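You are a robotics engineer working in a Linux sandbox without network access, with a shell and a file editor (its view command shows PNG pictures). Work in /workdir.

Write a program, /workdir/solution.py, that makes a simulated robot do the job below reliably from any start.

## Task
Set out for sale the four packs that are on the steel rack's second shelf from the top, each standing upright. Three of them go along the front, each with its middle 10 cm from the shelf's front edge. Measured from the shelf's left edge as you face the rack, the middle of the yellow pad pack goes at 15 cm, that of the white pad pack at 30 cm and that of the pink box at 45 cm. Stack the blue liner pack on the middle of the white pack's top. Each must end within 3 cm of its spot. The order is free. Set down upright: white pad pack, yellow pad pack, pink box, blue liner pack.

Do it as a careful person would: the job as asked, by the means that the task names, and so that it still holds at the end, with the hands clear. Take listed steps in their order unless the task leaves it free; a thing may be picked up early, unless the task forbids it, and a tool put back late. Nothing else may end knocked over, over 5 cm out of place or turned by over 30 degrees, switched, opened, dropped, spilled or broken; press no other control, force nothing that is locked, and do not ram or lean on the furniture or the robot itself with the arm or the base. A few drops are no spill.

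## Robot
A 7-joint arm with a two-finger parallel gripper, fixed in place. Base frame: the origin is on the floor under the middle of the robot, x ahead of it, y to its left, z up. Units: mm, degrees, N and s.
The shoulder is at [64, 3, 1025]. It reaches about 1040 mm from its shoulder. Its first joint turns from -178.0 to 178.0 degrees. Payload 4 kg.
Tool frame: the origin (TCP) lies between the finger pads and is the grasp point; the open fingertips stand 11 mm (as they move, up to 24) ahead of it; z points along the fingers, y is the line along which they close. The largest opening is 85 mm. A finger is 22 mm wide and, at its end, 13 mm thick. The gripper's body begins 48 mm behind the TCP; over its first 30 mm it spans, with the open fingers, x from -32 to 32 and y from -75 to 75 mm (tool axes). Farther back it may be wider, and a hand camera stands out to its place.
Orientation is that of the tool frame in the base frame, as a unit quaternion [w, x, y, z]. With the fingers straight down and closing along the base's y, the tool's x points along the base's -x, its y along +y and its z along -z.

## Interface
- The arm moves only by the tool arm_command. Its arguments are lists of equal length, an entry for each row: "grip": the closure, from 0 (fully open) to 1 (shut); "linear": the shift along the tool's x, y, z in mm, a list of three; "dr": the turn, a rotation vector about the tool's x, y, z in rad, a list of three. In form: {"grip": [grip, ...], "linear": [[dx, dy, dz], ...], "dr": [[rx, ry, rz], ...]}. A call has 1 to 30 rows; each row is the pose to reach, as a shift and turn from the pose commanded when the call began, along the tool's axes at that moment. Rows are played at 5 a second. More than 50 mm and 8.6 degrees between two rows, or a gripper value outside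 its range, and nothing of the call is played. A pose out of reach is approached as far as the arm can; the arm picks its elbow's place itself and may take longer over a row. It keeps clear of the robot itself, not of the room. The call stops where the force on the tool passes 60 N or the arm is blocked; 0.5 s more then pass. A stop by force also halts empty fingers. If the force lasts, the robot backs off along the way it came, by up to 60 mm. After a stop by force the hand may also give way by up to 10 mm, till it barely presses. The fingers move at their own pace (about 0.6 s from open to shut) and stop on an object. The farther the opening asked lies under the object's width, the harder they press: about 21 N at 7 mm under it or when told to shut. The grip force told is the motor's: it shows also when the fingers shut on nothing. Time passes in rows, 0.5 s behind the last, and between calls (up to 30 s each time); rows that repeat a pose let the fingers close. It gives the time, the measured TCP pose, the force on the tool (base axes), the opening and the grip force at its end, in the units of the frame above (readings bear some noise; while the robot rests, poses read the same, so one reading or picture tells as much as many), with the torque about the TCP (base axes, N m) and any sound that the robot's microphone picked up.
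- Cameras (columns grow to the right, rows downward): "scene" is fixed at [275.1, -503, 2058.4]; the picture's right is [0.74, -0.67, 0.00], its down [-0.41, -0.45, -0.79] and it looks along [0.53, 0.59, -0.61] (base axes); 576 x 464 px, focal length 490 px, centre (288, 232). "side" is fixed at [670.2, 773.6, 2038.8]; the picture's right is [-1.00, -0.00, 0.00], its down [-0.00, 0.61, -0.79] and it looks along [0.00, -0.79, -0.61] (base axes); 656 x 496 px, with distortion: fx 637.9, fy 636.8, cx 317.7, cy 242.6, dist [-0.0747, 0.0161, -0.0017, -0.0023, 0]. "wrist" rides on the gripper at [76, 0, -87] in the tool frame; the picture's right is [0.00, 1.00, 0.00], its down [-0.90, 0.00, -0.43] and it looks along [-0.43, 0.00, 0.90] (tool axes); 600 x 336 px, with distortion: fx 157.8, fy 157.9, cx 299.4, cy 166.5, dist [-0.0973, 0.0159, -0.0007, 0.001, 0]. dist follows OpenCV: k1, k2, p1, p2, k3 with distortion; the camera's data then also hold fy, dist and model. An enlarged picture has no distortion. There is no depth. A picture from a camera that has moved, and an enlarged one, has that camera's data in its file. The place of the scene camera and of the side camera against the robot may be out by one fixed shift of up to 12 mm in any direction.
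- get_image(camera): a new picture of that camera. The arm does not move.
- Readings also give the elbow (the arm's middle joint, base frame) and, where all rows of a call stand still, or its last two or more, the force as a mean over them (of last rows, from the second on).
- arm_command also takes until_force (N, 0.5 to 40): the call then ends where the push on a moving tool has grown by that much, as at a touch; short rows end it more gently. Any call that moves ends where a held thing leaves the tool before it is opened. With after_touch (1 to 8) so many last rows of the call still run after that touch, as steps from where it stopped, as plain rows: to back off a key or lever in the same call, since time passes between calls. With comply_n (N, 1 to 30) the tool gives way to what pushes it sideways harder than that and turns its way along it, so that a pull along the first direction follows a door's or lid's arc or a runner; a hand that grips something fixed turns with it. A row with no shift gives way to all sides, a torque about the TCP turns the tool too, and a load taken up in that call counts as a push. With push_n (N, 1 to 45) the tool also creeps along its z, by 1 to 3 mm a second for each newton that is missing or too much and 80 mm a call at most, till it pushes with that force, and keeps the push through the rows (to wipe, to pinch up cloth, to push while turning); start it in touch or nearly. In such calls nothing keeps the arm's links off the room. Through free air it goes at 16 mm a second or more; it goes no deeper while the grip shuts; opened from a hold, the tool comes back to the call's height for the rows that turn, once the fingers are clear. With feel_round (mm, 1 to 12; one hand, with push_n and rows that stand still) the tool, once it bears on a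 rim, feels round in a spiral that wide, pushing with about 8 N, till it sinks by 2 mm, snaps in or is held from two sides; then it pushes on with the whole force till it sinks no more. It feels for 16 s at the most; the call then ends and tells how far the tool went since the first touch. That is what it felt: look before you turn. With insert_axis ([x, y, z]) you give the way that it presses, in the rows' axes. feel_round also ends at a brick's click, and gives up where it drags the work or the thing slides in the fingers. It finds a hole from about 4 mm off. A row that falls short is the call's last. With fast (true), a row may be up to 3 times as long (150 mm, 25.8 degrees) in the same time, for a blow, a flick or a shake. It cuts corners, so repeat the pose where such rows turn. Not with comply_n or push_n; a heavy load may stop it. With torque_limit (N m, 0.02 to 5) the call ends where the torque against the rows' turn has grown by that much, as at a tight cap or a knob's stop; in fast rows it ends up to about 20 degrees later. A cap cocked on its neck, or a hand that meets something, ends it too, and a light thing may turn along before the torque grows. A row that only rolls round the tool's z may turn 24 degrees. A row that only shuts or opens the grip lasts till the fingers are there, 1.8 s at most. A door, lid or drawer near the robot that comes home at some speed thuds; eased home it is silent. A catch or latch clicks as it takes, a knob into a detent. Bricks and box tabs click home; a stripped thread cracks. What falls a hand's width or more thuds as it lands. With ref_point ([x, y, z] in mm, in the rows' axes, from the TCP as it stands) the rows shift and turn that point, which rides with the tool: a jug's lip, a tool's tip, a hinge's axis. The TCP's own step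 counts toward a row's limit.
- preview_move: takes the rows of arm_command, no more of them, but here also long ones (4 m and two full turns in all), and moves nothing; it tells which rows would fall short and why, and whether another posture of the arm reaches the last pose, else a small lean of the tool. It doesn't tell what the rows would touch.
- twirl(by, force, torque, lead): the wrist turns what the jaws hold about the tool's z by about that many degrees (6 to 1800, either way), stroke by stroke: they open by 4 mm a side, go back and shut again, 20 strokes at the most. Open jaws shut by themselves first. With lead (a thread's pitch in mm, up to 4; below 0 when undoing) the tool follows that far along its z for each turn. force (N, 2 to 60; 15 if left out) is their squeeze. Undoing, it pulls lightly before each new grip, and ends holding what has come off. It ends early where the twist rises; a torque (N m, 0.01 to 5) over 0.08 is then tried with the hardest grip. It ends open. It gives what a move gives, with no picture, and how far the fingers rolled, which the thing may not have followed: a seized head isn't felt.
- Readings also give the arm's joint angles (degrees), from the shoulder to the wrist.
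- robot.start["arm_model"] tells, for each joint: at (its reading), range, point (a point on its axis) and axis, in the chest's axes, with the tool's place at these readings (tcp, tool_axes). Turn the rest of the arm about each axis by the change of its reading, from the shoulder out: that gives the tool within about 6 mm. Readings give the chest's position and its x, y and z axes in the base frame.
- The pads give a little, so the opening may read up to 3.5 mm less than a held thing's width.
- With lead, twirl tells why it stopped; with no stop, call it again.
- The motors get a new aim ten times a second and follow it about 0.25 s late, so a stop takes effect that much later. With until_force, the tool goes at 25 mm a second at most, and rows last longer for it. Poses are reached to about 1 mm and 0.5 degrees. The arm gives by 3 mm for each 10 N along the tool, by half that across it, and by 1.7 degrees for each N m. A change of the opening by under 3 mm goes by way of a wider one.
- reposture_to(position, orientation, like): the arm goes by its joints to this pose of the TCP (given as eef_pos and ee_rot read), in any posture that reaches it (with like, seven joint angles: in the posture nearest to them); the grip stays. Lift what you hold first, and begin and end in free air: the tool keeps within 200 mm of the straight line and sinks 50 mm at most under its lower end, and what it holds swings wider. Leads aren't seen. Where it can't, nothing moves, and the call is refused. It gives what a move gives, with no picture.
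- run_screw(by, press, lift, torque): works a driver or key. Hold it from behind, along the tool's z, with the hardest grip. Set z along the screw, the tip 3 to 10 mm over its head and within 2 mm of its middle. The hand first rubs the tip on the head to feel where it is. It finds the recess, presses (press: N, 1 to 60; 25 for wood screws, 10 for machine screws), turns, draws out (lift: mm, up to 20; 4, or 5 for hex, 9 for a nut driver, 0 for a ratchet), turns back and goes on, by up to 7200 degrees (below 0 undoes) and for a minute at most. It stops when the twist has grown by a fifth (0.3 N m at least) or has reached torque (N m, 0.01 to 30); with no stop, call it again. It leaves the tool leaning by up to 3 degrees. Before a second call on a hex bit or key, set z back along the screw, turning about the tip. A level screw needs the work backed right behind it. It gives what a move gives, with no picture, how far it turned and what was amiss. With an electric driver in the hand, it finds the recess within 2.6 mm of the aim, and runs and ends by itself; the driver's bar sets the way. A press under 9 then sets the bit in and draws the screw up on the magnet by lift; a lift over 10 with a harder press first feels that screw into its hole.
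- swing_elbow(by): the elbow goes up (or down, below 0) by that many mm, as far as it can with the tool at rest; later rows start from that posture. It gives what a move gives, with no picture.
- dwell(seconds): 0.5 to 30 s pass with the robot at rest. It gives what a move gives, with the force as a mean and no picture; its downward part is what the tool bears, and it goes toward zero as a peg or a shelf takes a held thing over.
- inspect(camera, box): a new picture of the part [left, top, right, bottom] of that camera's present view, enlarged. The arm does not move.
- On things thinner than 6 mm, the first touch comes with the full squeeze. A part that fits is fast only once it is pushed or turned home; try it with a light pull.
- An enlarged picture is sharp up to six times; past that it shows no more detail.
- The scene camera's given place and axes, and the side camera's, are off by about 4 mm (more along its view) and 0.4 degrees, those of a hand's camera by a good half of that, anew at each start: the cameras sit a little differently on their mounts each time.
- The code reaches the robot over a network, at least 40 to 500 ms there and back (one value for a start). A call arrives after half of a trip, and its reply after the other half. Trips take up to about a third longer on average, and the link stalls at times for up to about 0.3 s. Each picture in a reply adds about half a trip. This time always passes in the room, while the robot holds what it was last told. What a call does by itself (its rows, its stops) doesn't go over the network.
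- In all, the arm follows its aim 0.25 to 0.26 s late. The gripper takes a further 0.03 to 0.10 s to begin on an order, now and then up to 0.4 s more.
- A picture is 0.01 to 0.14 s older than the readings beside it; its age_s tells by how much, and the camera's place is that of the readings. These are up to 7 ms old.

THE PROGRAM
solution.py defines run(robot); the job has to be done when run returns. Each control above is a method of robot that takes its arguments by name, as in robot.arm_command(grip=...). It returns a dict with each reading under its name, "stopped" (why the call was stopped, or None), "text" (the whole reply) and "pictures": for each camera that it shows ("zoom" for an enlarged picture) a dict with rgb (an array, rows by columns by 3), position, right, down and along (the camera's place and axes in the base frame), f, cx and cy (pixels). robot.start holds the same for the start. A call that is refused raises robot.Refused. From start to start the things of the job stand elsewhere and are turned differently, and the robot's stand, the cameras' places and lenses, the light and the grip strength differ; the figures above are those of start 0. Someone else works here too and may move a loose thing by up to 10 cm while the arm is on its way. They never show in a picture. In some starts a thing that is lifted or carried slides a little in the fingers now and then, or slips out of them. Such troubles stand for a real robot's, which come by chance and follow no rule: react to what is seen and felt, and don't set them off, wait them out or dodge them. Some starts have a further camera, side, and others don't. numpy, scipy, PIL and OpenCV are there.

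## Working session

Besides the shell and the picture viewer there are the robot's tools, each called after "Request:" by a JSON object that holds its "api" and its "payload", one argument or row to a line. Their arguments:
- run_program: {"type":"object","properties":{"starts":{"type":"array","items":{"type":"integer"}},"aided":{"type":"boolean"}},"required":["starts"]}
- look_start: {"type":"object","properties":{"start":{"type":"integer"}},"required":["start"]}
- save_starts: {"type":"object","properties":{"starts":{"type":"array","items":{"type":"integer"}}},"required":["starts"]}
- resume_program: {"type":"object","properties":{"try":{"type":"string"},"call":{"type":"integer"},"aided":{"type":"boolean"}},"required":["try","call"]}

Start 0 reads:
clock: 0.0
eef_pos: [372.6, 21.4, 1129.3]
ee_rot: [0.0, 0.0, 1.0, 0.0]
contact_force: [-0.1, -0.2, -0.5]
torque: [0.01, -0.01, -0.02]
grip_width: 85.3
grasp_force: 0.0
joint angles: [128.6, -49.1, 53.8, 92.7, 42.1, 114.5, 113.8]
elbow: [262.1, -243.9, 1304.3]
chest position: [-0.1, -0.0, 1024.6]
chest axes: [[1.0, 0.0, 0.0], [0.0, 1.0, 0.0], [0.0, 0.0, 1.0]]
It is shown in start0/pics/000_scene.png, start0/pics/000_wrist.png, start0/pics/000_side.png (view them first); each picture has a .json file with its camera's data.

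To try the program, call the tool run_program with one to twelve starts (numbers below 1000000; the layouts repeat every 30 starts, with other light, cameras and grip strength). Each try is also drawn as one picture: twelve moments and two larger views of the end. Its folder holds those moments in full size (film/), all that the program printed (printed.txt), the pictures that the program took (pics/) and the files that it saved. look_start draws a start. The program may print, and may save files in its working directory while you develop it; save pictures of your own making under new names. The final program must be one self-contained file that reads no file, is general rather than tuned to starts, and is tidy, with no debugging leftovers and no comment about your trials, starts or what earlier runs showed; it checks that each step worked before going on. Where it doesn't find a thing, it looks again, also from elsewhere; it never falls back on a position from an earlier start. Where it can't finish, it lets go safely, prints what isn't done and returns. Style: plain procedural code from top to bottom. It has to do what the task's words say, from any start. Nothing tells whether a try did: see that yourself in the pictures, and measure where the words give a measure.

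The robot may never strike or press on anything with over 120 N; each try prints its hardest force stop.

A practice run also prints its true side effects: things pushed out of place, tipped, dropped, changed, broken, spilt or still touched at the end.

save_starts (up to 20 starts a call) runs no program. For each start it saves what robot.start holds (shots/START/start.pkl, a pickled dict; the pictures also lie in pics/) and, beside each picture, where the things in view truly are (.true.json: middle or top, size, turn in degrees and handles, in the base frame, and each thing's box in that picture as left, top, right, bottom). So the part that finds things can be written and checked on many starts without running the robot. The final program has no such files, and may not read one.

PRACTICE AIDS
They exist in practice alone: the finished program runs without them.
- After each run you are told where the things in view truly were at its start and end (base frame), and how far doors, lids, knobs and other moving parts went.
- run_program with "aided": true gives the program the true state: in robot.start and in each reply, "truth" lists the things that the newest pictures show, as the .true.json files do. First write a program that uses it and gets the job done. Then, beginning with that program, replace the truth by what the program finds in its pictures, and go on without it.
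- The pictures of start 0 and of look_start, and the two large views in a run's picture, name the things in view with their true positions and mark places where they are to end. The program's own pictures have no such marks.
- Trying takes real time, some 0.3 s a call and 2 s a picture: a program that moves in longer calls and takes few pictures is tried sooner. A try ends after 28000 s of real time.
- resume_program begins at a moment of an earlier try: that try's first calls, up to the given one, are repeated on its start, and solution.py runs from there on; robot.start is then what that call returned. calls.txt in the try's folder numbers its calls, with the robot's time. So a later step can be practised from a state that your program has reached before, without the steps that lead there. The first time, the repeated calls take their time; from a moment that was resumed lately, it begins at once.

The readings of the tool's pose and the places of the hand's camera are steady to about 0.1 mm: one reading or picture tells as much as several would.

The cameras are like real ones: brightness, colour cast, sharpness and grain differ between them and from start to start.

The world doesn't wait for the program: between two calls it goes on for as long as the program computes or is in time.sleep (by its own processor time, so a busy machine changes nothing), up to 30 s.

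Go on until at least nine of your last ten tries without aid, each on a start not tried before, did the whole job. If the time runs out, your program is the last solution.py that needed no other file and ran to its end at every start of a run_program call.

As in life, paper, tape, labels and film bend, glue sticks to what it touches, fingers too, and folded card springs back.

```bash
cd /workdir; ls -laR . | head -50; cat start0/pics/*.json; nproc; python3 -V; pip list 2>/dev/null | head -50
```

```text
.:
total 16
drwxr-xr-x  4 agent agent 4096 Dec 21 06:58 .
drwxr-xr-x 22 root  root  4096 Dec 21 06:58 ..
drwxr-xr-x  2 agent agent 4096 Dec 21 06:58 pics
drwxr-xr-x  3 agent agent 4096 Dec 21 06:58 start0

./pics:
total 8
drwxr-xr-x 2 agent agent 4096 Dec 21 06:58 .
drwxr-xr-x 4 agent agent 4096 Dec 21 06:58 ..

./start0:
total 12
drwxr-xr-x 3 agent agent 4096 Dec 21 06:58 .
drwxr-xr-x 4 agent agent 4096 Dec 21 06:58 ..
drwxr-xr-x 2 agent agent 4096 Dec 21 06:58 pics

./start0/pics:
total 980
drwxr-xr-x 2 agent agent   4096 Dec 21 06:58 .
drwxr-xr-x 3 agent agent   4096 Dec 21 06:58 ..
-rw-r--r-- 1 agent agent    195 Jan  1  1970 000_scene.json
-rw-r--r-- 1 agent agent 363509 Jan  1  1970 000_scene.png
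-rw-r--r-- 1 agent agent    274 Jan  1  1970 000_side.json
-rw-r--r-- 1 agent agent 368580 Jan  1  1970 000_side.png
-rw-r--r-- 1 agent agent    270 Jan  1  1970 000_wrist.json
-rw-r--r-- 1 agent agent 248354 Jan  1  1970 000_wrist.png
{"position": [275.1, -503.0, 2058.4], "right": [0.7407, -0.6718, 0.0], "down": [-0.4085, -0.4503, -0.794], "along": [0.5334, 0.5881, -0.608], "f": 490.2, "cx": 288.0, "cy": 232.0, "age_s": 0.044}{"position": [670.2, 773.6, 2038.8], "right": [-1.0, -0.0046, 0.0], "down": [-0.0028, 0.6135, -0.7897], "along": [0.0036, -0.7897, -0.6135], "f": 637.9, "cx": 317.7, "cy": 242.6, "fy": 636.8, "dist": [-0.0747, 0.0161, -0.0017, -0.0023, 0], "model": "radial", "age_s": 0.031}{"position": [296.5, 21.3, 1216.7], "right": [-0.0008, 1.0, 0.0004], "down": [0.9021, 0.0006, 0.4314], "along": [0.4314, 0.0007, -0.9021], "f": 157.8, "cx": 299.4, "cy": 166.5, "fy": 157.9, "dist": [-0.0973, 0.0159, -0.0007, 0.001, 0], "model": "radial", "age_s": 0.025}2
Python 3.13.15
```

View /workdir/start0/pics/000_scene.png

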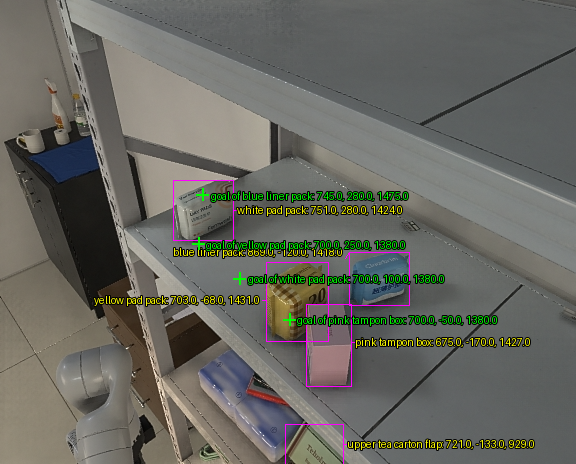

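View /workdir/start0/pics/000_wrist.png

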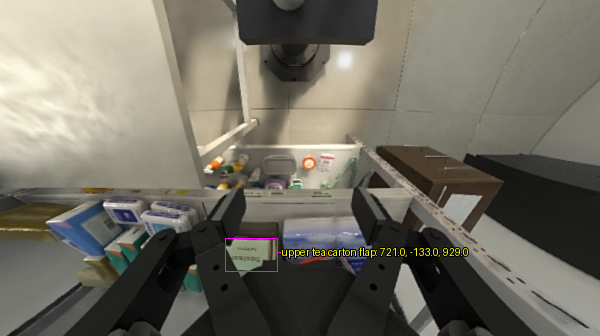

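View /workdir/start0/pics/000_side.png

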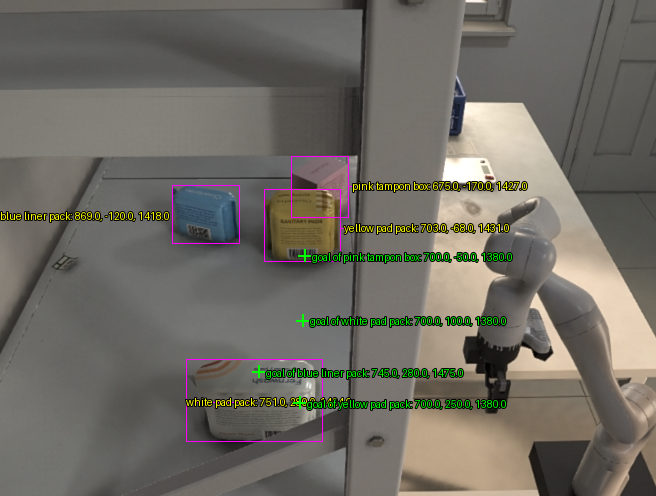

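Request:
{"api": "save_starts", "payload": {
  "starts": [0,1,2,3,4,5,6,7,8,9,10,11,12,13,14,15,16,17,18,19]
}}

```text
shots/0: start.pkl, pics/000_scene.true.json, pics/000_wrist.true.json, pics/000_side.true.json
shots/1: start.pkl, pics/000_scene.true.json, pics/000_wrist.true.json
shots/2: start.pkl, pics/000_scene.true.json, pics/000_wrist.true.json
shots/3: start.pkl, pics/000_scene.true.json, pics/000_wrist.true.json, pics/000_side.true.json
shots/4: start.pkl, pics/000_scene.true.json, pics/000_wrist.true.json, pics/000_side.true.json
shots/5: start.pkl, pics/000_scene.true.json, pics/000_wrist.true.json, pics/000_side.true.json
shots/6: start.pkl, pics/000_scene.true.json, pics/000_wrist.true.json, pics/000_side.true.json
shots/7: start.pkl, pics/000_scene.true.json, pics/000_wrist.true.json, pics/000_side.true.json
shots/8: start.pkl, pics/000_scene.true.json, pics/000_wrist.true.json, pics/000_side.true.json
shots/9: start.pkl, pics/000_scene.true.json, pics/000_wrist.true.json, pics/000_side.true.json
shots/10: start.pkl, pics/000_scene.true.json, pics/000_wrist.true.json
shots/11: start.pkl, pics/000_scene.true.json, pics/000_wrist.true.json, pics/000_side.true.json
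shots/12: start.pkl, pics/000_scene.true.json, pics/000_wrist.true.json, pics/000_side.true.json
shots/13: start.pkl, pics/000_scene.true.json, pics/000_wrist.true.json, pics/000_side.true.json
shots/14: start.pkl, pics/000_scene.true.json, pics/000_wrist.true.json
shots/15: start.pkl, pics/000_scene.true.json, pics/000_wrist.true.json, pics/000_side.true.json
shots/16: start.pkl, pics/000_scene.true.json, pics/000_wrist.true.json, pics/000_side.true.json
shots/17: start.pkl, pics/000_scene.true.json, pics/000_wrist.true.json, pics/000_side.true.json
shots/18: start.pkl, pics/000_scene.true.json, pics/000_wrist.true.json, pics/000_side.true.json
shots/19: start.pkl, pics/000_scene.true.json, pics/000_wrist.true.json, pics/000_side.true.json
```

```bash
cd /workdir; ls -R shots | head -40; python3 -c "
import numpy, scipy, cv2, PIL; print(numpy.__version__, scipy.__version__, cv2.__version__, PIL.__version__)"; free -g
```

```text
shots:
0
1
10
11
12
13
14
15
16
17
18
19
2
3
4
5
6
7
8
9

shots/0:
pics
start.pkl

shots/0/pics:
000_scene.json
000_scene.png
000_scene.true.json
000_side.json
000_side.png
000_side.true.json
000_wrist.json
000_wrist.png
000_wrist.true.json

shots/1:
pics
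start.pkl
2.3.5 1.16.1 4.12.0 12.3.0
               total        used        free      shared  buff/cache   available
Mem:               3           0           3           0           0           3
Swap:              0           0           0
```

```bash
cd /workdir; python3 -c "
import pickle,json
s=pickle.load(open('shots/0/start.pkl','rb'))
for k,v in s.items():
    if k=='pictures':
        for c,p in v.items(): print(c,{a:(b if a!='rgb' else b.shape) for a,b in p.items()})
    else: print(k,':',v)
"; cat shots/0/pics/000_scene.true.json; echo; cat shots/0/pics/000_wrist.true.json
```

```text
stopped : None
text : clock: 0.0
eef_pos: [372.6, 21.4, 1129.3]
ee_rot: [0.0, 0.0, 1.0, 0.0]
contact_force: [-0.1, -0.2, -0.5]
torque: [0.01, -0.01, -0.02]
grip_width: 85.3
grasp_force: 0.0
joint angles: [128.6, -49.1, 53.8, 92.7, 42.1, 114.5, 113.8]
elbow: [262.1, -243.9, 1304.3]
chest position: [-0.1, -0.0, 1024.6]
chest axes: [[1.0, 0.0, 0.0], [0.0, 1.0, 0.0], [0.0, 0.0, 1.0]]
clock : 0.0
eef_pos : [372.6, 21.4, 1129.3]
ee_rot : [0.0, 0.0, 1.0, 0.0]
contact_force : [-0.1, -0.2, -0.5]
torque : [0.01, -0.01, -0.02]
grip_width : 85.3
grasp_force : 0.0
joint angles : [128.6, -49.1, 53.8, 92.7, 42.1, 114.5, 113.8]
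elbow : [262.1, -243.9, 1304.3]
chest position : [-0.1, -0.0, 1024.6]
chest axes : [[1.0, 0.0, 0.0], [0.0, 1.0, 0.0], [0.0, 0.0, 1.0]]
scene {'position': array([ 275.1, -503. , 2058.4]), 'right': array([ 0.7407, -0.6718,  0.    ]), 'down': array([-0.4085, -0.4503, -0.794 ]), 'along': array([ 0.5334,  0.5881, -0.608 ]), 'f': 490.2, 'cx': 288.0, 'cy': 232.0, 'age_s': 0.044, 'rgb': (464, 576, 3)}
wrist {'position': array([ 296.5,   21.3, 1216.7]), 'right': array([-8.e-04,  1.e+00,  4.e-04]), 'down': array([9.021e-01, 6.000e-04, 4.314e-01]), 'along': array([ 4.314e-01,  7.000e-04, -9.021e-01]), 'f': 157.8, 'cx': 299.4, 'cy': 166.5, 'fy': 157.9, 'dist': array([-0.0973,  0.0159, -0.0007,  0.001 ,  0.    ]), 'model': 'radial', 'age_s': 0.025, 'rgb': (336, 600, 3)}
side {'position': array([ 670.2,  773.6, 2038.8]), 'right': array([-1.    , -0.0046,  0.    ]), 'down': array([-0.0028,  0.6135, -0.7897]), 'along': array([ 0.0036, -0.7897, -0.6135]), 'f': 637.9, 'cx': 317.7, 'cy': 242.6, 'fy': 636.8, 'dist': array([-0.0747,  0.0161, -0.0017, -0.0023,  0.    ]), 'model': 'radial', 'age_s': 0.031, 'rgb': (496, 656, 3)}
arm_model : {'at': [128.61, -49.06, 53.8, 92.67, 42.07, 114.52, 113.76], 'range': [[-175.0, 175.0], [-126.0, 126.0], [-175.0, 175.0], [2.0, 145.0], [-175.0, 175.0], [-117.0, 117.0], [-175.0, 175.0]], 'point': [[60.0, 0.0, -128.4], [64.2, 3.4, 0.0], [168.3, -116.8, 137.9], [262.5, -240.7, 279.6], [333.8, -66.9, 370.0], [372.5, 21.4, 414.0], [372.4, 21.4, 246.5]], 'axis': [[0.0, 0.0, 1.0], [-0.7814, -0.624, 0.0], [-0.4714, 0.5903, -0.6553], [-0.7915, 0.0446, 0.6096], [-0.3666, -0.8326, -0.4151], [-0.9152, 0.403, -0.0001], [-0.0001, -0.0001, 1.0]], 'slides': [False, False, False, False, False, False, False], 'tcp': [372.4, 21.5, 104.5], 'tool_axes': [[-1.0, 0.0001, -0.0001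], [0.0001, 1.0, 0.0001], [0.0001, 0.0001, -1.0]]}
{"time_s": 0.0, "things": [{"name": "white pad pack", "centre": [751.0, 280.0, 1424.0], "size": [157.0, 68.0, 95.0], "yaw": 0.0, "tilt": 0, "foot_top_z": [1377.0, 1472.0], "box": [173, 180, 233, 240]}, {"name": "third shelf's left panel", "top": [858.0, 45.0, 1377.0], "size": [670.0, 477.0], "yaw": -90.0}, {"name": "yellow pad pack", "centre": [703.0, -68.0, 1431.0], "size": [120.0, 77.0, 108.0], "yaw": 0.0, "tilt": 0, "foot_top_z": [1377.0, 1485.0], "box": [266, 262, 328, 341]}, {"name": "pink tampon box", "centre": [675.0, -170.0, 1427.0], "size": [85.0, 58.0, 100.0], "yaw": 51.0, "tilt": 0, "foot_top_z": [1377.0, 1477.0], "box": [306, 304, 351, 386]}, {"name": "blue liner pack", "centre": [869.0, -120.0, 1418.0], "size": [119.0, 59.0, 82.0], "yaw": -20.0, "tilt": 0, "foot_top_z": [1377.0, 1459.0], "box": [349, 252, 409, 305]}, {"name": "upper tea carton flap", "centre": [721.0, -133.0, 929.0], "handles": [[697.0, -133.0, 903.0]], "moves": "turns", "axis": [0.0, 1.0, 0.0], "pivot": [750.0, -133.0, 961.0], "now": 41.9, "shut_open": [0.0, 140.0], "box": [285, 424, 343, 464]}]}
{"time_s": 0.0, "things": [{"name": "white pad pack", "centre": [751.0, 280.0, 1424.0], "size": [157.0, 68.0, 95.0], "yaw": 0.0, "tilt": 0, "foot_top_z": [1377.0, 1472.0]}, {"name": "third shelf's left panel", "top": [858.0, 45.0, 1377.0], "size": [670.0, 477.0], "yaw": -90.0}, {"name": "yellow pad pack", "centre": [703.0, -68.0, 1431.0], "size": [120.0, 77.0, 108.0], "yaw": 0.0, "tilt": 0, "foot_top_z": [1377.0, 1485.0]}, {"name": "pink tampon box", "centre": [675.0, -170.0, 1427.0], "size": [85.0, 58.0, 100.0], "yaw": 51.0, "tilt": 0, "foot_top_z": [1377.0, 1477.0]}, {"name": "blue liner pack", "centre": [869.0, -120.0, 1418.0], "size": [119.0, 59.0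, 82.0], "yaw": -20.0, "tilt": 0, "foot_top_z": [1377.0, 1459.0]}, {"name": "upper tea carton flap", "centre": [721.0, -133.0, 929.0], "handles": [[697.0, -133.0, 903.0]], "moves": "turns", "axis": [0.0, 1.0, 0.0], "pivot": [750.0, -133.0, 961.0], "now": 41.9, "shut_open": [0.0, 140.0], "box": [225, 238, 277, 271]}]}
```

```bash
cd /workdir; python3 -c "
import pickle,json,cv2,numpy as np
ims=[]
for i in range(20):
    s=pickle.load(open(f'shots/{i}/start.pkl','rb'))
    p=s['pictures']['scene']
    print(i,s['eef_pos'],s['ee_rot'],s.get('chest position') or s.get('chest_position'),p['position'],p['along'],p['f'],p['rgb'].shape, s['pictures']['wrist']['rgb'].shape,s['pictures']['wrist']['f'], s['pictures'].get('side',{}).get('position'))
    im=cv2.resize(p['rgb'][...,::-1],(480,386)); cv2.putText(im,str(i),(5,25),0,0.9,(0,255,255),2); ims.append(im)
cv2.imwrite('pics/m1.png',np.vstack([np.hstack(ims[i*4:i*4+4]) for i in range(3)]))
cv2.imwrite('pics/m2.png',np.vstack([np.hstack(ims[i*4:i*4+4]) for i in range(3,5)]))
"
```

```text
0 [372.6, 21.4, 1129.3] [0.0, 0.0, 1.0, 0.0] [-0.1, -0.0, 1024.6] [ 275.1 -503.  2058.4] [ 0.5334  0.5881 -0.608 ] 490.2 (464, 576, 3) (336, 600, 3) 157.8 [ 670.2  773.6 2038.8]
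1 [371.7, 27.0, 1129.3] [0.0, 0.0, 1.0, 0.0] [0.0, 0.1, 1024.7] [ 296.1  505.5 2141.9] [ 0.4005 -0.4946 -0.7714] 580.3 (464, 576, 3) (336, 600, 3) 157.8 None
2 [372.9, 14.8, 1129.3] [0.0, 0.0, 1.0, 0.0] [0.0, 0.0, 1024.7] [ 498.4 -538.3 2104.1] [ 0.11    0.7005 -0.7051] 453.1 (464, 576, 3) (336, 600, 3) 157.8 None
3 [373.1, -22.1, 1129.3] [0.0, -0.002, 1.0, 0.002] [0.1, 0.1, 1025.0] [ 320.  -454.3 2192.3] [ 0.3768  0.5054 -0.7762] 637.4 (464, 576, 3) (336, 600, 3) 157.8 [ 752.7 1009.7 2175.4]
4 [372.5, -31.8, 1129.3] [0.0, 0.0, 1.0, 0.0] [-0.0, 0.1, 1024.8] [-144.8 -743.4 2092.1] [ 0.6765  0.5147 -0.5267] 612.8 (464, 576, 3) (336, 600, 3) 157.8 [ 3.5690e+02 -1.7000e+00  2.3093e+03]
5 [340.1, 135.6, 1129.3] [0.0, 0.0, 1.0, 0.0] [-0.2, 0.0, 1024.8] [-140.7 -770.9 2151.8] [ 0.5717  0.6076 -0.5514] 637.4 (464, 576, 3) (336, 600, 3) 157.8 [ 546.2  750.6 1958.4]
6 [372.5, 19.6, 1129.3] [0.0, 0.0, 1.0, 0.0] [-0.0, 0.1, 1024.8] [ 292.9 -494.2 2079.2] [ 0.5122  0.5776 -0.6356] 488.7 (464, 576, 3) (336, 600, 3) 157.8 [ 629.2 1110.4 2167.3]
7 [347.3, 119.5, 1129.2] [0.0, 0.0, 1.0, 0.0] [-0.1, -0.1, 1024.8] [ -306.7 -1192.3  2319.3] [ 0.5327  0.6773 -0.5075] 637.4 (464, 576, 3) (336, 600, 3) 157.8 [  76.  -698.5 1901.7]
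8 [373.2, -18.3, 1129.4] [0.0, 0.0, 1.0, 0.0] [0.0, -0.1, 1024.9] [ 502.7  635.1 2277.5] [ 0.0044 -0.7503 -0.6611] 637.4 (464, 576, 3) (336, 600, 3) 157.8 [ 336.9  -38.  2308.2]
9 [486.0, 100.7, 1129.3] [0.0, 0.0, 1.0, 0.0] [-0.1, 0.0, 1024.7] [-279.2 -442.5 2185. ] [ 0.7176  0.0914 -0.6904] 637.4 (464, 576, 3) (336, 600, 3) 157.8 [1042.1  245.7 2014.2]
10 [360.0, -98.0, 1129.2] [0.0, 0.0, 1.0, 0.0] [-0.1, -0.1, 1025.0] [  34.6 -428.4 2145.8] [ 0.5581  0.3604 -0.7475] 464.2 (464, 576, 3) (336, 600, 3) 157.8 None
11 [371.9, 26.1, 1129.3] [0.0, 0.001, 1.0, -0.001] [-0.0, -0.1, 1024.9] [ 322.1  479.1 2174.4] [ 0.3464 -0.4421 -0.8274] 637.4 (464, 576, 3) (336, 600, 3) 157.8 [ 966.8  871.7 1828. ]
12 [373.2, 2.2, 1129.4] [0.0, 0.0, 1.0, 0.0] [-0.1, 0.1, 1024.8] [ 335.4  454.1 2195.3] [ 0.2597 -0.4441 -0.8575] 627.7 (464, 576, 3) (336, 600, 3) 157.8 [ 325.  -352.3 2195.8]
13 [389.2, 284.7, 1129.5] [0.0, 0.0, 1.0, 0.0] [0.0, -0.0, 1025.0] [ 254.4 -490.3 1947.2] [ 0.4914  0.6987 -0.52  ] 468.5 (464, 576, 3) (336, 600, 3) 157.8 [ 233.3  436.5 2191.8]
14 [390.3, 283.5, 1129.0] [0.0, 0.0, 1.0, 0.0] [0.1, -0.0, 1025.0] [ 119.6  500.6 2092.9] [ 0.4725 -0.4581 -0.7529] 569.0 (464, 576, 3) (336, 600, 3) 157.8 None
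15 [370.9, 37.0, 1129.1] [0.0, 0.0, 1.0, 0.0] [-0.0, 0.0, 1024.8] [ 151.3 -449.3 2007. ] [ 0.5354  0.6132 -0.5808] 465.8 (464, 576, 3) (336, 600, 3) 157.8 [  78.1  567.2 2006. ]
16 [388.7, -296.3, 1129.2] [0.0, 0.0, 1.0, 0.0] [-0.1, 0.2, 1024.8] [ 412.4 -907.7 1892.4] [ 0.3501  0.8281 -0.4377] 484.1 (464, 576, 3) (336, 600, 3) 157.8 [ -296.1 -1238.   2251.7]
17 [490.6, -90.7, 1129.3] [0.0, 0.0, 1.0, 0.0] [0.1, -0.1, 1024.7] [ 298.1 -705.9 1992.4] [ 0.535   0.6313 -0.5615] 452.4 (464, 576, 3) (336, 600, 3) 157.8 [ 725.6  546.7 2026.4]
18 [489.1, 377.2, 1129.4] [0.0, 0.0, 1.0, 0.0] [0.0, 0.0, 1024.8] [ -29.9 -591.5 2015.6] [ 0.6372  0.5108 -0.5771] 469.6 (464, 576, 3) (336, 600, 3) 157.8 [ 631.2  752.1 2016.7]
19 [371.9, 26.7, 1129.4] [0.0, 0.0, 1.0, 0.0] [0.1, -0.1, 1024.8] [ 249.1  527.2 2093.8] [ 0.4683 -0.5179 -0.7159] 589.9 (464, 576, 3) (336, 600, 3) 157.8 [ 453.2 -635.6 2032.8]
```

View /workdir/pics/m1.png

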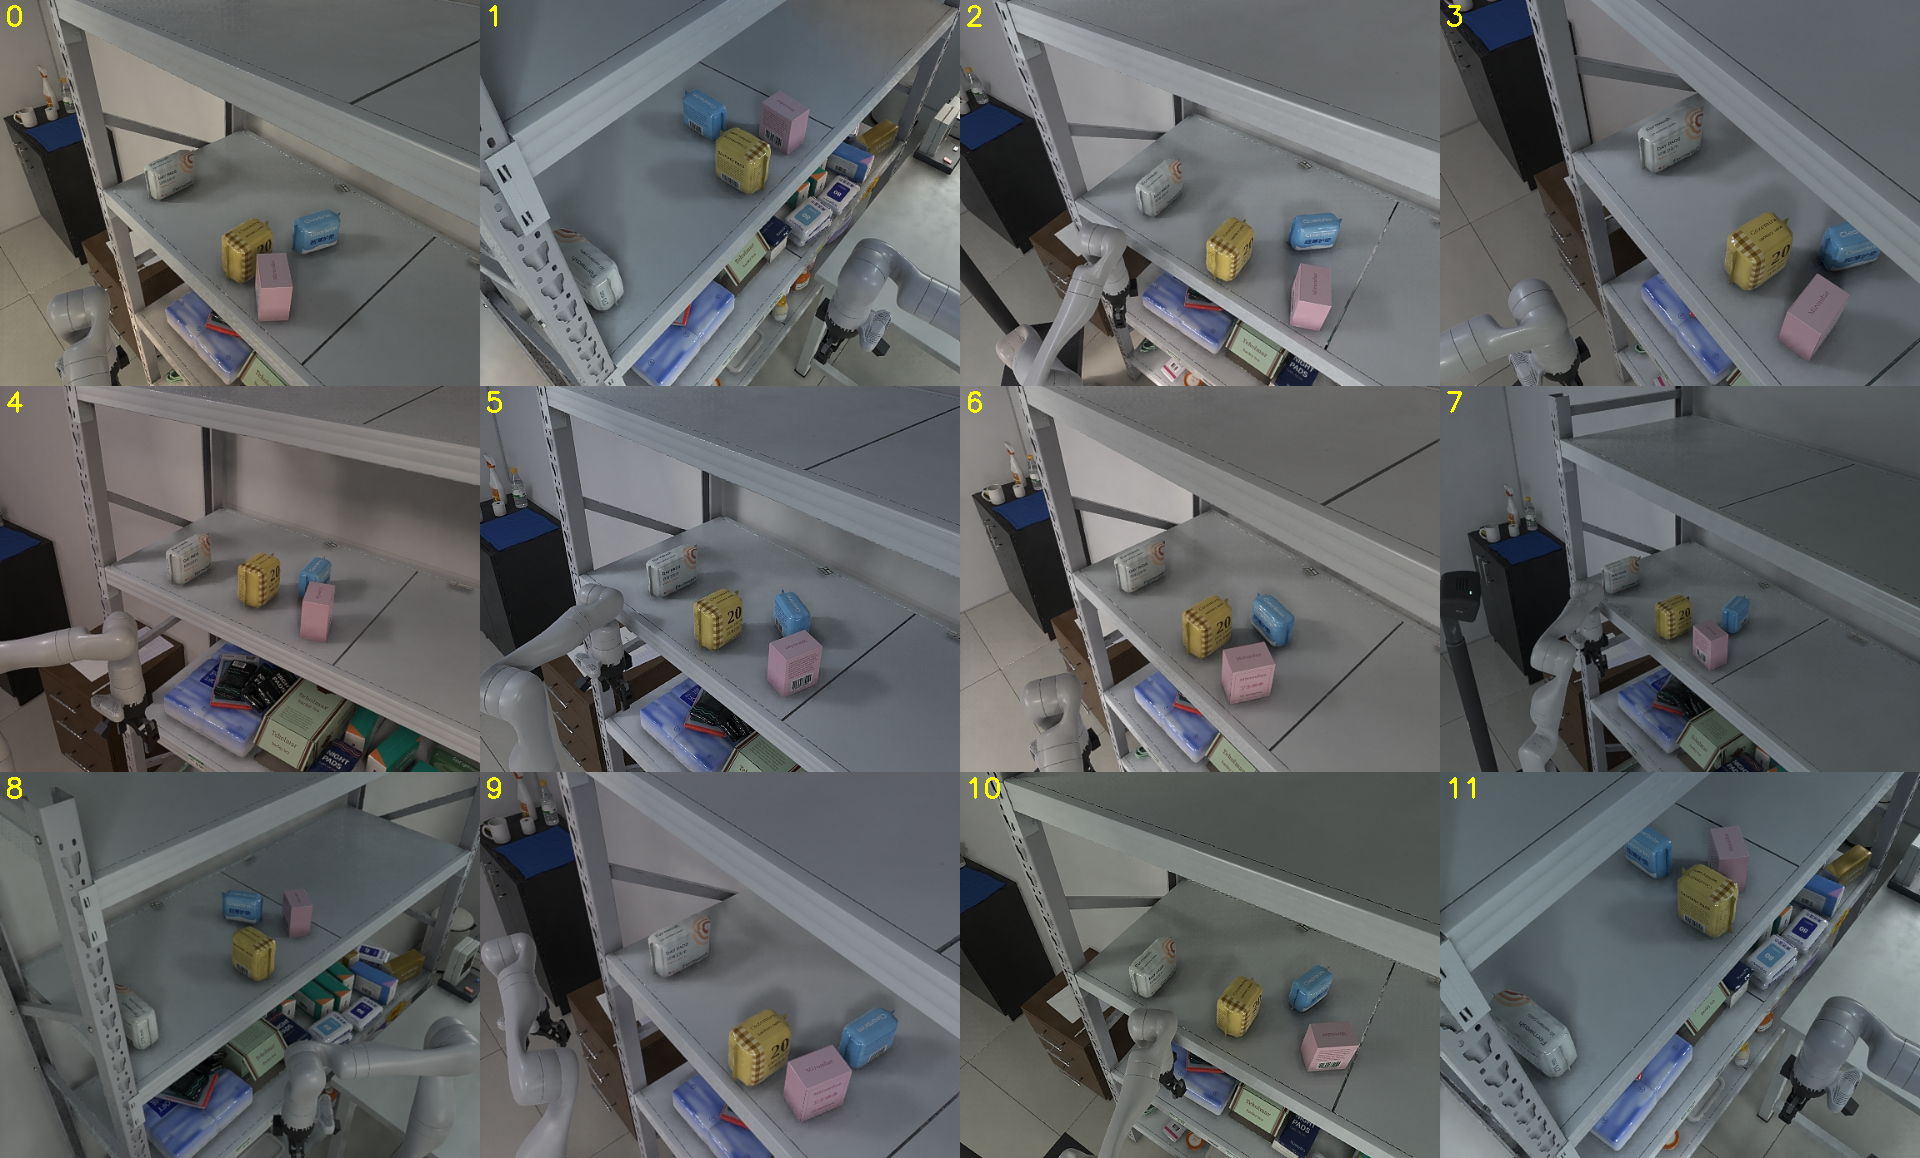

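View /workdir/pics/m2.png

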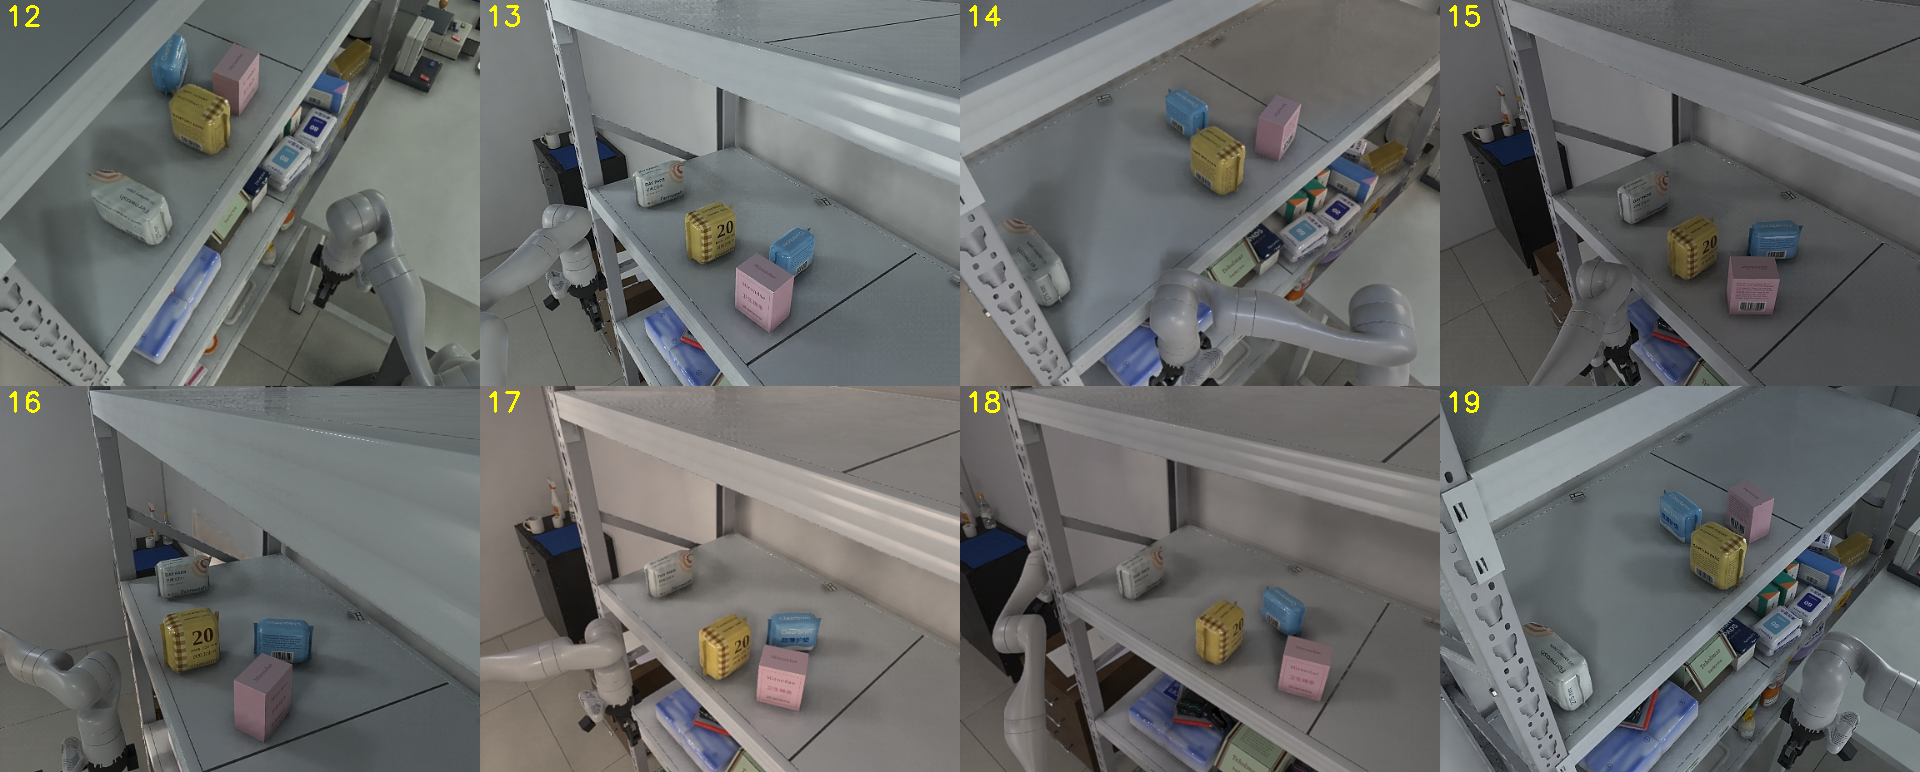

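```bash
cd /workdir; python3 -c "
import json
for i in range(20):
    t=json.load(open(f'shots/{i}/pics/000_scene.true.json'))['things']
    print(i)
    for x in t:
        if 'flap' in x['name']: continue
        print('   ',x['name'],x.get('centre',x.get('top')),x.get('size'),x.get('yaw'),x.get('tilt'),x.get('foot_top_z'),x.get('box'))
"
```

```text
0
    white pad pack [751.0, 280.0, 1424.0] [157.0, 68.0, 95.0] 0.0 0 [1377.0, 1472.0] [173, 180, 233, 240]
    third shelf's left panel [858.0, 45.0, 1377.0] [670.0, 477.0] -90.0 None None None
    yellow pad pack [703.0, -68.0, 1431.0] [120.0, 77.0, 108.0] 0.0 0 [1377.0, 1485.0] [266, 262, 328, 341]
    pink tampon box [675.0, -170.0, 1427.0] [85.0, 58.0, 100.0] 51.0 0 [1377.0, 1477.0] [306, 304, 351, 386]
    blue liner pack [869.0, -120.0, 1418.0] [119.0, 59.0, 82.0] -20.0 0 [1377.0, 1459.0] [349, 252, 409, 305]
1
    white pad pack [749.0, 325.0, 1424.0] [157.0, 68.0, 95.0] 0.0 0 [1377.0, 1472.0] [87, 274, 173, 373]
    third shelf's left panel [858.0, 45.0, 1377.0] [670.0, 477.0] -90.0 None None None
    yellow pad pack [690.0, -42.0, 1431.0] [120.0, 77.0, 108.0] 0.0 0 [1377.0, 1485.0] [282, 153, 349, 233]
    pink tampon box [692.0, -192.0, 1427.0] [85.0, 58.0, 100.0] -7.0 0 [1377.0, 1477.0] [334, 109, 396, 187]
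    blue liner pack [850.0, -112.0, 1418.0] [119.0, 59.0, 82.0] -4.0 0 [1377.0, 1459.0] [243, 108, 296, 168]
2
    white pad pack [517.0, 182.0, 1424.0] [157.0, 68.0, 95.0] 45.0 0 [1377.0, 1472.0] [211, 190, 267, 260]
    third shelf's left panel [717.0, 144.0, 1377.0] [670.0, 477.0] -45.0 None None None
    yellow pad pack [648.0, -45.0, 1431.0] [120.0, 77.0, 108.0] 45.0 0 [1377.0, 1485.0] [295, 261, 353, 338]
    pink tampon box [782.0, -181.0, 1427.0] [85.0, 58.0, 100.0] 69.0 0 [1377.0, 1477.0] [396, 316, 446, 398]
    blue liner pack [856.0, -16.0, 1418.0] [119.0, 59.0, 82.0] -2.0 0 [1377.0, 1459.0] [391, 255, 459, 301]
    black night pad pack [648.0, 194.0, 933.0] [93.0, 171.0, 26.0] -29.0 0 [920.0, 947.0] [273, 345, 303, 364]
    bagged cloth pack [651.0, 215.0, 912.0] [134.0, 254.0, 16.0] -16.0 0 [905.0, 920.0] [269, 343, 315, 374]
    black night pad pack [726.0, 143.0, 938.0] [93.0, 171.0, 26.0] -36.0 31 [902.0, 973.0] [306, 364, 326, 378]
    blue tissue multipack [648.0, 207.0, 861.0] [324.0, 372.0, 88.0] -43.0 0 [817.0, 905.0] [218, 325, 334, 425]
3
    white pad pack [772.0, 171.0, 1424.0] [157.0, 68.0, 95.0] 0.0 0 [1377.0, 1472.0] [237, 126, 317, 207]
    third shelf's left panel [858.0, -55.0, 1377.0] [670.0, 477.0] -90.0 None None None
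    yellow pad pack [725.0, -140.0, 1431.0] [120.0, 77.0, 108.0] 0.0 0 [1377.0, 1485.0] [342, 255, 424, 349]
    pink tampon box [714.0, -281.0, 1427.0] [85.0, 58.0, 100.0] 13.0 0 [1377.0, 1477.0] [405, 329, 493, 435]
    blue liner pack [875.0, -220.0, 1418.0] [119.0, 59.0, 82.0] -20.0 0 [1377.0, 1459.0] [452, 267, 529, 326]
4
    white pad pack [722.0, 85.0, 1424.0] [157.0, 68.0, 95.0] 0.0 0 [1377.0, 1472.0] [199, 177, 254, 239]
    yellow pad pack [734.0, -129.0, 1431.0] [120.0, 77.0, 108.0] 0.0 0 [1377.0, 1485.0] [285, 200, 337, 267]
    pink tampon box [707.0, -308.0, 1427.0] [85.0, 58.0, 100.0] -160.0 0 [1377.0, 1477.0] [360, 235, 402, 309]
    blue liner pack [839.0, -226.0, 1418.0] [119.0, 59.0, 82.0] 7.0 0 [1377.0, 1459.0] [357, 205, 398, 256]
5
    white pad pack [559.0, 140.0, 1424.0] [157.0, 68.0, 95.0] 0.0 0 [1377.0, 1472.0] [199, 190, 261, 254]
    third shelf's left panel [658.0, -5.0, 1377.0] [670.0, 477.0] -90.0 None None None
    yellow pad pack [498.0, -91.0, 1431.0] [120.0, 77.0, 108.0] 0.0 0 [1377.0, 1485.0] [256, 243, 316, 319]
    pink tampon box [513.0, -295.0, 1427.0] [85.0, 58.0, 100.0] 166.0 0 [1377.0, 1477.0] [345, 293, 411, 375]
    blue liner pack [634.0, -186.0, 1418.0] [119.0, 59.0, 82.0] 64.0 0 [1377.0, 1459.0] [351, 245, 397, 302]
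    black night pad pack [645.0, 79.0, 933.0] [93.0, 171.0, 26.0] -74.0 0 [920.0, 947.0] [251, 367, 295, 409]
    bagged cloth pack [662.0, 92.0, 912.0] [134.0, 254.0, 16.0] -61.0 0 [905.0, 920.0] [245, 363, 295, 422]
    black night pad pack [664.0, -12.0, 938.0] [93.0, 171.0, 26.0] -81.0 31 [902.0, 973.0] [281, 386, 315, 429]
    blue tissue multipack [654.0, 88.0, 861.0] [324.0, 372.0, 88.0] -88.0 0 [817.0, 905.0] [192, 350, 316, 464]
    barley tea drink box [591.0, -129.0, 882.0] [53.0, 40.0, 125.0] -90.0 0 [820.0, 945.0] None
    black night pad pack [695.0, -55.0, 941.0] [93.0, 171.0, 26.0] -95.0 36 [894.0, 988.0] [301, 393, 330, 425]
6
    white pad pack [733.0, 244.0, 1424.0] [157.0, 68.0, 95.0] 0.0 0 [1377.0, 1472.0] [185, 186, 246, 249]
    third shelf's left panel [858.0, 45.0, 1377.0] [670.0, 477.0] -90.0 None None None
    yellow pad pack [708.0, -36.0, 1431.0] [120.0, 77.0, 108.0] 0.0 0 [1377.0, 1485.0] [267, 252, 327, 328]
    pink tampon box [684.0, -178.0, 1427.0] [85.0, 58.0, 100.0] -28.0 0 [1377.0, 1477.0] [314, 307, 379, 383]
    blue liner pack [840.0, -109.0, 1418.0] [119.0, 59.0, 82.0] -101.0 0 [1377.0, 1459.0] [349, 248, 402, 316]
7
    white pad pack [511.0, 167.0, 1424.0] [157.0, 68.0, 95.0] 0.0 0 [1377.0, 1472.0] [193, 204, 241, 250]
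    third shelf's left panel [658.0, -55.0, 1377.0] [670.0, 477.0] -90.0 None None None
    yellow pad pack [485.0, -151.0, 1431.0] [120.0, 77.0, 108.0] 0.0 0 [1377.0, 1485.0] [258, 251, 302, 306]
    pink tampon box [485.0, -316.0, 1427.0] [85.0, 58.0, 100.0] 84.0 0 [1377.0, 1477.0] [303, 281, 346, 342]
    blue liner pack [654.0, -241.0, 1418.0] [119.0, 59.0, 82.0] -161.0 0 [1377.0, 1459.0] [337, 252, 372, 297]
    black night pad pack [645.0, 29.0, 933.0] [93.0, 171.0, 26.0] -74.0 0 [920.0, 947.0] [260, 349, 300, 385]
    bagged cloth pack [662.0, 42.0, 912.0] [134.0, 254.0, 16.0] -61.0 0 [905.0, 920.0] [254, 345, 293, 396]
    black night pad pack [664.0, -62.0, 938.0] [93.0, 171.0, 26.0] -81.0 31 [902.0, 973.0] [282, 364, 308, 401]
    blue tissue multipack [654.0, 38.0, 861.0] [324.0, 372.0, 88.0] -88.0 0 [817.0, 905.0] [213, 339, 307, 442]
8
    white pad pack [745.0, -168.0, 1424.0] [157.0, 68.0, 95.0] -45.0 0 [1377.0, 1472.0] [137, 255, 190, 334]
    third shelf's left panel [639.0, -434.0, 1377.0] [670.0, 477.0] -135.0 None None None
    yellow pad pack [470.0, -375.0, 1431.0] [120.0, 77.0, 108.0] -45.0 0 [1377.0, 1485.0] [278, 186, 331, 251]
    pink tampon box [349.0, -554.0, 1427.0] [85.0, 58.0, 100.0] -78.0 0 [1377.0, 1477.0] [338, 140, 375, 199]
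    blue liner pack [498.0, -597.0, 1418.0] [119.0, 59.0, 82.0] 166.0 0 [1377.0, 1459.0] [266, 142, 316, 183]
9
    white pad pack [571.0, -248.0, 1424.0] [157.0, 68.0, 95.0] -45.0 0 [1377.0, 1472.0] [202, 170, 277, 247]
    third shelf's left panel [497.0, -505.0, 1377.0] [670.0, 477.0] -135.0 None None None
    yellow pad pack [309.0, -432.0, 1431.0] [120.0, 77.0, 108.0] -45.0 0 [1377.0, 1485.0] [298, 285, 374, 378]
    pink tampon box [249.0, -532.0, 1427.0] [85.0, 58.0, 100.0] -59.0 0 [1377.0, 1477.0] [364, 328, 447, 421]
    blue liner pack [367.0, -627.0, 1418.0] [119.0, 59.0, 82.0] 132.0 0 [1377.0, 1459.0] [430, 283, 502, 356]
10
    white pad pack [507.0, 9.0, 1424.0] [157.0, 68.0, 95.0] 0.0 0 [1377.0, 1472.0] [203, 197, 259, 271]
    third shelf's left panel [658.0, -155.0, 1377.0] [670.0, 477.0] -90.0 None None None
    yellow pad pack [509.0, -230.0, 1431.0] [120.0, 77.0, 108.0] 0.0 0 [1377.0, 1485.0] [307, 245, 363, 319]
    pink tampon box [523.0, -438.0, 1427.0] [85.0, 58.0, 100.0] 127.0 0 [1377.0, 1477.0] [409, 300, 479, 360]
    blue liner pack [660.0, -345.0, 1418.0] [119.0, 59.0, 82.0] -18.0 0 [1377.0, 1459.0] [395, 232, 447, 288]
    black night pad pack [645.0, -71.0, 933.0] [93.0, 171.0, 26.0] -74.0 0 [920.0, 947.0] [274, 336, 304, 354]
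    black night pad pack [664.0, -162.0, 938.0] [93.0, 171.0, 26.0] -81.0 31 [902.0, 973.0] None
    bagged cloth pack [662.0, -58.0, 912.0] [134.0, 254.0, 16.0] -61.0 0 [905.0, 920.0] [271, 335, 317, 362]
    black night pad pack [695.0, -205.0, 941.0] [93.0, 171.0, 26.0] -95.0 36 [894.0, 988.0] None
    blue tissue multipack [654.0, -62.0, 861.0] [324.0, 372.0, 88.0] -88.0 0 [817.0, 905.0] [249, 323, 336, 413]
11
    white pad pack [747.0, 319.0, 1424.0] [157.0, 68.0, 95.0] 0.0 0 [1377.0, 1472.0] [59, 262, 164, 367]
    third shelf's left panel [858.0, 45.0, 1377.0] [670.0, 477.0] -90.0 None None None
    yellow pad pack [689.0, -65.0, 1431.0] [120.0, 77.0, 108.0] 0.0 0 [1377.0, 1485.0] [285, 111, 358, 199]
    pink tampon box [721.0, -176.0, 1427.0] [85.0, 58.0, 100.0] -42.0 0 [1377.0, 1477.0] [321, 64, 371, 145]
    blue liner pack [871.0, -111.0, 1418.0] [119.0, 59.0, 82.0] 175.0 0 [1377.0, 1459.0] [221, 64, 279, 128]
12
    white pad pack [718.0, 174.0, 1424.0] [157.0, 68.0, 95.0] 0.0 0 [1377.0, 1472.0] [104, 204, 207, 294]
    third shelf's left panel [858.0, 45.0, 1377.0] [670.0, 477.0] -90.0 None None None
    yellow pad pack [711.0, -42.0, 1431.0] [120.0, 77.0, 108.0] 0.0 0 [1377.0, 1485.0] [203, 101, 276, 186]
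    pink tampon box [706.0, -165.0, 1427.0] [85.0, 58.0, 100.0] -88.0 0 [1377.0, 1477.0] [254, 52, 311, 140]
    blue liner pack [853.0, -146.0, 1418.0] [119.0, 59.0, 82.0] -68.0 0 [1377.0, 1459.0] [181, 40, 225, 116]
13
    white pad pack [653.0, 337.0, 1424.0] [157.0, 68.0, 95.0] 0.0 0 [1377.0, 1472.0] [183, 193, 247, 250]
    third shelf's left panel [758.0, 145.0, 1377.0] [670.0, 477.0] -90.0 None None None
    yellow pad pack [634.0, 72.0, 1431.0] [120.0, 77.0, 108.0] 0.0 0 [1377.0, 1485.0] [246, 243, 307, 317]
    pink tampon box [614.0, -127.0, 1427.0] [85.0, 58.0, 100.0] -80.0 0 [1377.0, 1477.0] [306, 304, 377, 400]
    blue liner pack [738.0, -73.0, 1418.0] [119.0, 59.0, 82.0] -171.0 0 [1377.0, 1459.0] [347, 273, 402, 333]
    black night pad pack [745.0, 229.0, 933.0] [93.0, 171.0, 26.0] -74.0 0 [920.0, 947.0] None
    bagged cloth pack [762.0, 242.0, 912.0] [134.0, 254.0, 16.0] -61.0 0 [905.0, 920.0] [240, 394, 269, 421]
    black night pad pack [764.0, 138.0, 938.0] [93.0, 171.0, 26.0] -81.0 31 [902.0, 973.0] None
14
    white pad pack [625.0, 400.0, 1424.0] [157.0, 68.0, 95.0] 0.0 0 [1377.0, 1472.0] [43, 263, 132, 368]
    third shelf's left panel [708.0, 95.0, 1377.0] [670.0, 477.0] -90.0 None None None
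    yellow pad pack [568.0, 10.0, 1431.0] [120.0, 77.0, 108.0] 0.0 0 [1377.0, 1485.0] [276, 152, 342, 234]
    pink tampon box [548.0, -155.0, 1427.0] [85.0, 58.0, 100.0] 105.0 0 [1377.0, 1477.0] [353, 114, 409, 194]
    blue liner pack [727.0, -57.0, 1418.0] [119.0, 59.0, 82.0] -1.0 0 [1377.0, 1459.0] [246, 106, 298, 167]
    black night pad pack [695.0, 179.0, 933.0] [93.0, 171.0, 26.0] -74.0 0 [920.0, 947.0] None
    bagged cloth pack [712.0, 192.0, 912.0] [134.0, 254.0, 16.0] -61.0 0 [905.0, 920.0] [216, 385, 229, 395]
    blue tissue multipack [704.0, 188.0, 861.0] [324.0, 372.0, 88.0] -88.0 0 [817.0, 905.0] [167, 361, 304, 464]
    black night pad pack [714.0, 88.0, 938.0] [93.0, 171.0, 26.0] -81.0 31 [902.0, 973.0] None
15
    white pad pack [609.0, 222.0, 1424.0] [157.0, 68.0, 95.0] 0.0 0 [1377.0, 1472.0] [213, 206, 275, 269]
    third shelf's left panel [708.0, 95.0, 1377.0] [670.0, 477.0] -90.0 None None None
    yellow pad pack [567.0, -2.0, 1431.0] [120.0, 77.0, 108.0] 0.0 0 [1377.0, 1485.0] [273, 259, 334, 337]
    pink tampon box [581.0, -153.0, 1427.0] [85.0, 58.0, 100.0] 138.0 0 [1377.0, 1477.0] [344, 308, 408, 378]
    blue liner pack [728.0, -95.0, 1418.0] [119.0, 59.0, 82.0] 143.0 0 [1377.0, 1459.0] [367, 265, 436, 311]
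    barley tea drink box [641.0, -29.0, 882.0] [53.0, 40.0, 125.0] -90.0 0 [820.0, 945.0] None
    black night pad pack [714.0, 88.0, 938.0] [93.0, 171.0, 26.0] -81.0 31 [902.0, 973.0] None
    black night pad pack [695.0, 179.0, 933.0] [93.0, 171.0, 26.0] -74.0 0 [920.0, 947.0] [260, 380, 288, 404]
    black night pad pack [745.0, 45.0, 941.0] [93.0, 171.0, 26.0] -95.0 36 [894.0, 988.0] None
    navy night pad pack [615.0, -227.0, 900.0] [93.0, 171.0, 26.0] -92.0 0 [887.0, 913.0] None
    bagged cloth pack [712.0, 192.0, 912.0] [134.0, 254.0, 16.0] -61.0 0 [905.0, 920.0] [254, 379, 300, 417]
    white cotton pad box [615.0, -213.0, 852.0] [85.0, 160.0, 70.0] -92.0 0 [817.0, 887.0] None
16
    white pad pack [658.0, 59.0, 1424.0] [157.0, 68.0, 95.0] 0.0 0 [1377.0, 1472.0] [186, 203, 255, 256]
    third shelf's left panel [758.0, -155.0, 1377.0] [670.0, 477.0] -90.0 None None None
    yellow pad pack [585.0, -240.0, 1431.0] [120.0, 77.0, 108.0] 0.0 0 [1377.0, 1485.0] [191, 266, 265, 345]
    pink tampon box [646.0, -440.0, 1427.0] [85.0, 58.0, 100.0] 33.0 0 [1377.0, 1477.0] [281, 321, 351, 429]
    blue liner pack [758.0, -301.0, 1418.0] [119.0, 59.0, 82.0] 151.0 0 [1377.0, 1459.0] [304, 279, 377, 333]
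    barley tea drink box [691.0, -389.0, 882.0] [53.0, 40.0, 125.0] -90.0 0 [820.0, 945.0] None
    navy night pad pack [665.0, -477.0, 900.0] [93.0, 171.0, 26.0] -92.0 0 [887.0, 913.0] None
    white cotton pad box [665.0, -463.0, 852.0] [85.0, 160.0, 70.0] -92.0 0 [817.0, 887.0] None
    light blue label wet wipe pack [574.0, -606.0, 876.0] [97.0, 154.0, 39.0] -6.0 0 [856.0, 896.0] None
    black night pad pack [764.0, -162.0, 938.0] [93.0, 171.0, 26.0] -81.0 31 [902.0, 973.0] None
17
    white pad pack [760.0, 56.0, 1424.0] [157.0, 68.0, 95.0] 0.0 0 [1377.0, 1472.0] [197, 197, 256, 255]
    third shelf's left panel [858.0, -155.0, 1377.0] [670.0, 477.0] -90.0 None None None
    yellow pad pack [682.0, -261.0, 1431.0] [120.0, 77.0, 108.0] 0.0 0 [1377.0, 1485.0] [263, 274, 326, 353]
    pink tampon box [712.0, -394.0, 1427.0] [85.0, 58.0, 100.0] -57.0 0 [1377.0, 1477.0] [331, 311, 395, 391]
    blue liner pack [838.0, -315.0, 1418.0] [119.0, 59.0, 82.0] -39.0 0 [1377.0, 1459.0] [343, 272, 410, 318]
    black night pad pack [845.0, -71.0, 933.0] [93.0, 171.0, 26.0] -74.0 0 [920.0, 947.0] [263, 384, 288, 408]
    black night pad pack [864.0, -162.0, 938.0] [93.0, 171.0, 26.0] -81.0 31 [902.0, 973.0] None
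    bagged cloth pack [862.0, -58.0, 912.0] [134.0, 254.0, 16.0] -61.0 0 [905.0, 920.0] [256, 383, 301, 421]
18
    white pad pack [562.0, 54.0, 1424.0] [157.0, 68.0, 95.0] 0.0 0 [1377.0, 1472.0] [188, 192, 244, 256]
    third shelf's left panel [658.0, -155.0, 1377.0] [670.0, 477.0] -90.0 None None None
    yellow pad pack [495.0, -249.0, 1431.0] [120.0, 77.0, 108.0] 0.0 0 [1377.0, 1485.0] [283, 257, 341, 335]
    pink tampon box [516.0, -438.0, 1427.0] [85.0, 58.0, 100.0] -72.0 0 [1377.0, 1477.0] [381, 300, 447, 379]
    blue liner pack [658.0, -315.0, 1418.0] [119.0, 59.0, 82.0] 73.0 0 [1377.0, 1459.0] [361, 240, 415, 301]
19
    white pad pack [715.0, 330.0, 1424.0] [157.0, 68.0, 95.0] 0.0 0 [1377.0, 1472.0] [98, 284, 183, 390]
    third shelf's left panel [858.0, 45.0, 1377.0] [670.0, 477.0] -90.0 None None None
    yellow pad pack [674.0, -51.0, 1431.0] [120.0, 77.0, 108.0] 0.0 0 [1377.0, 1485.0] [300, 163, 368, 245]
    pink tampon box [714.0, -212.0, 1427.0] [85.0, 58.0, 100.0] -13.0 0 [1377.0, 1477.0] [342, 113, 401, 190]
    blue liner pack [823.0, -107.0, 1418.0] [119.0, 59.0, 82.0] 170.0 0 [1377.0, 1459.0] [263, 125, 314, 189]
```

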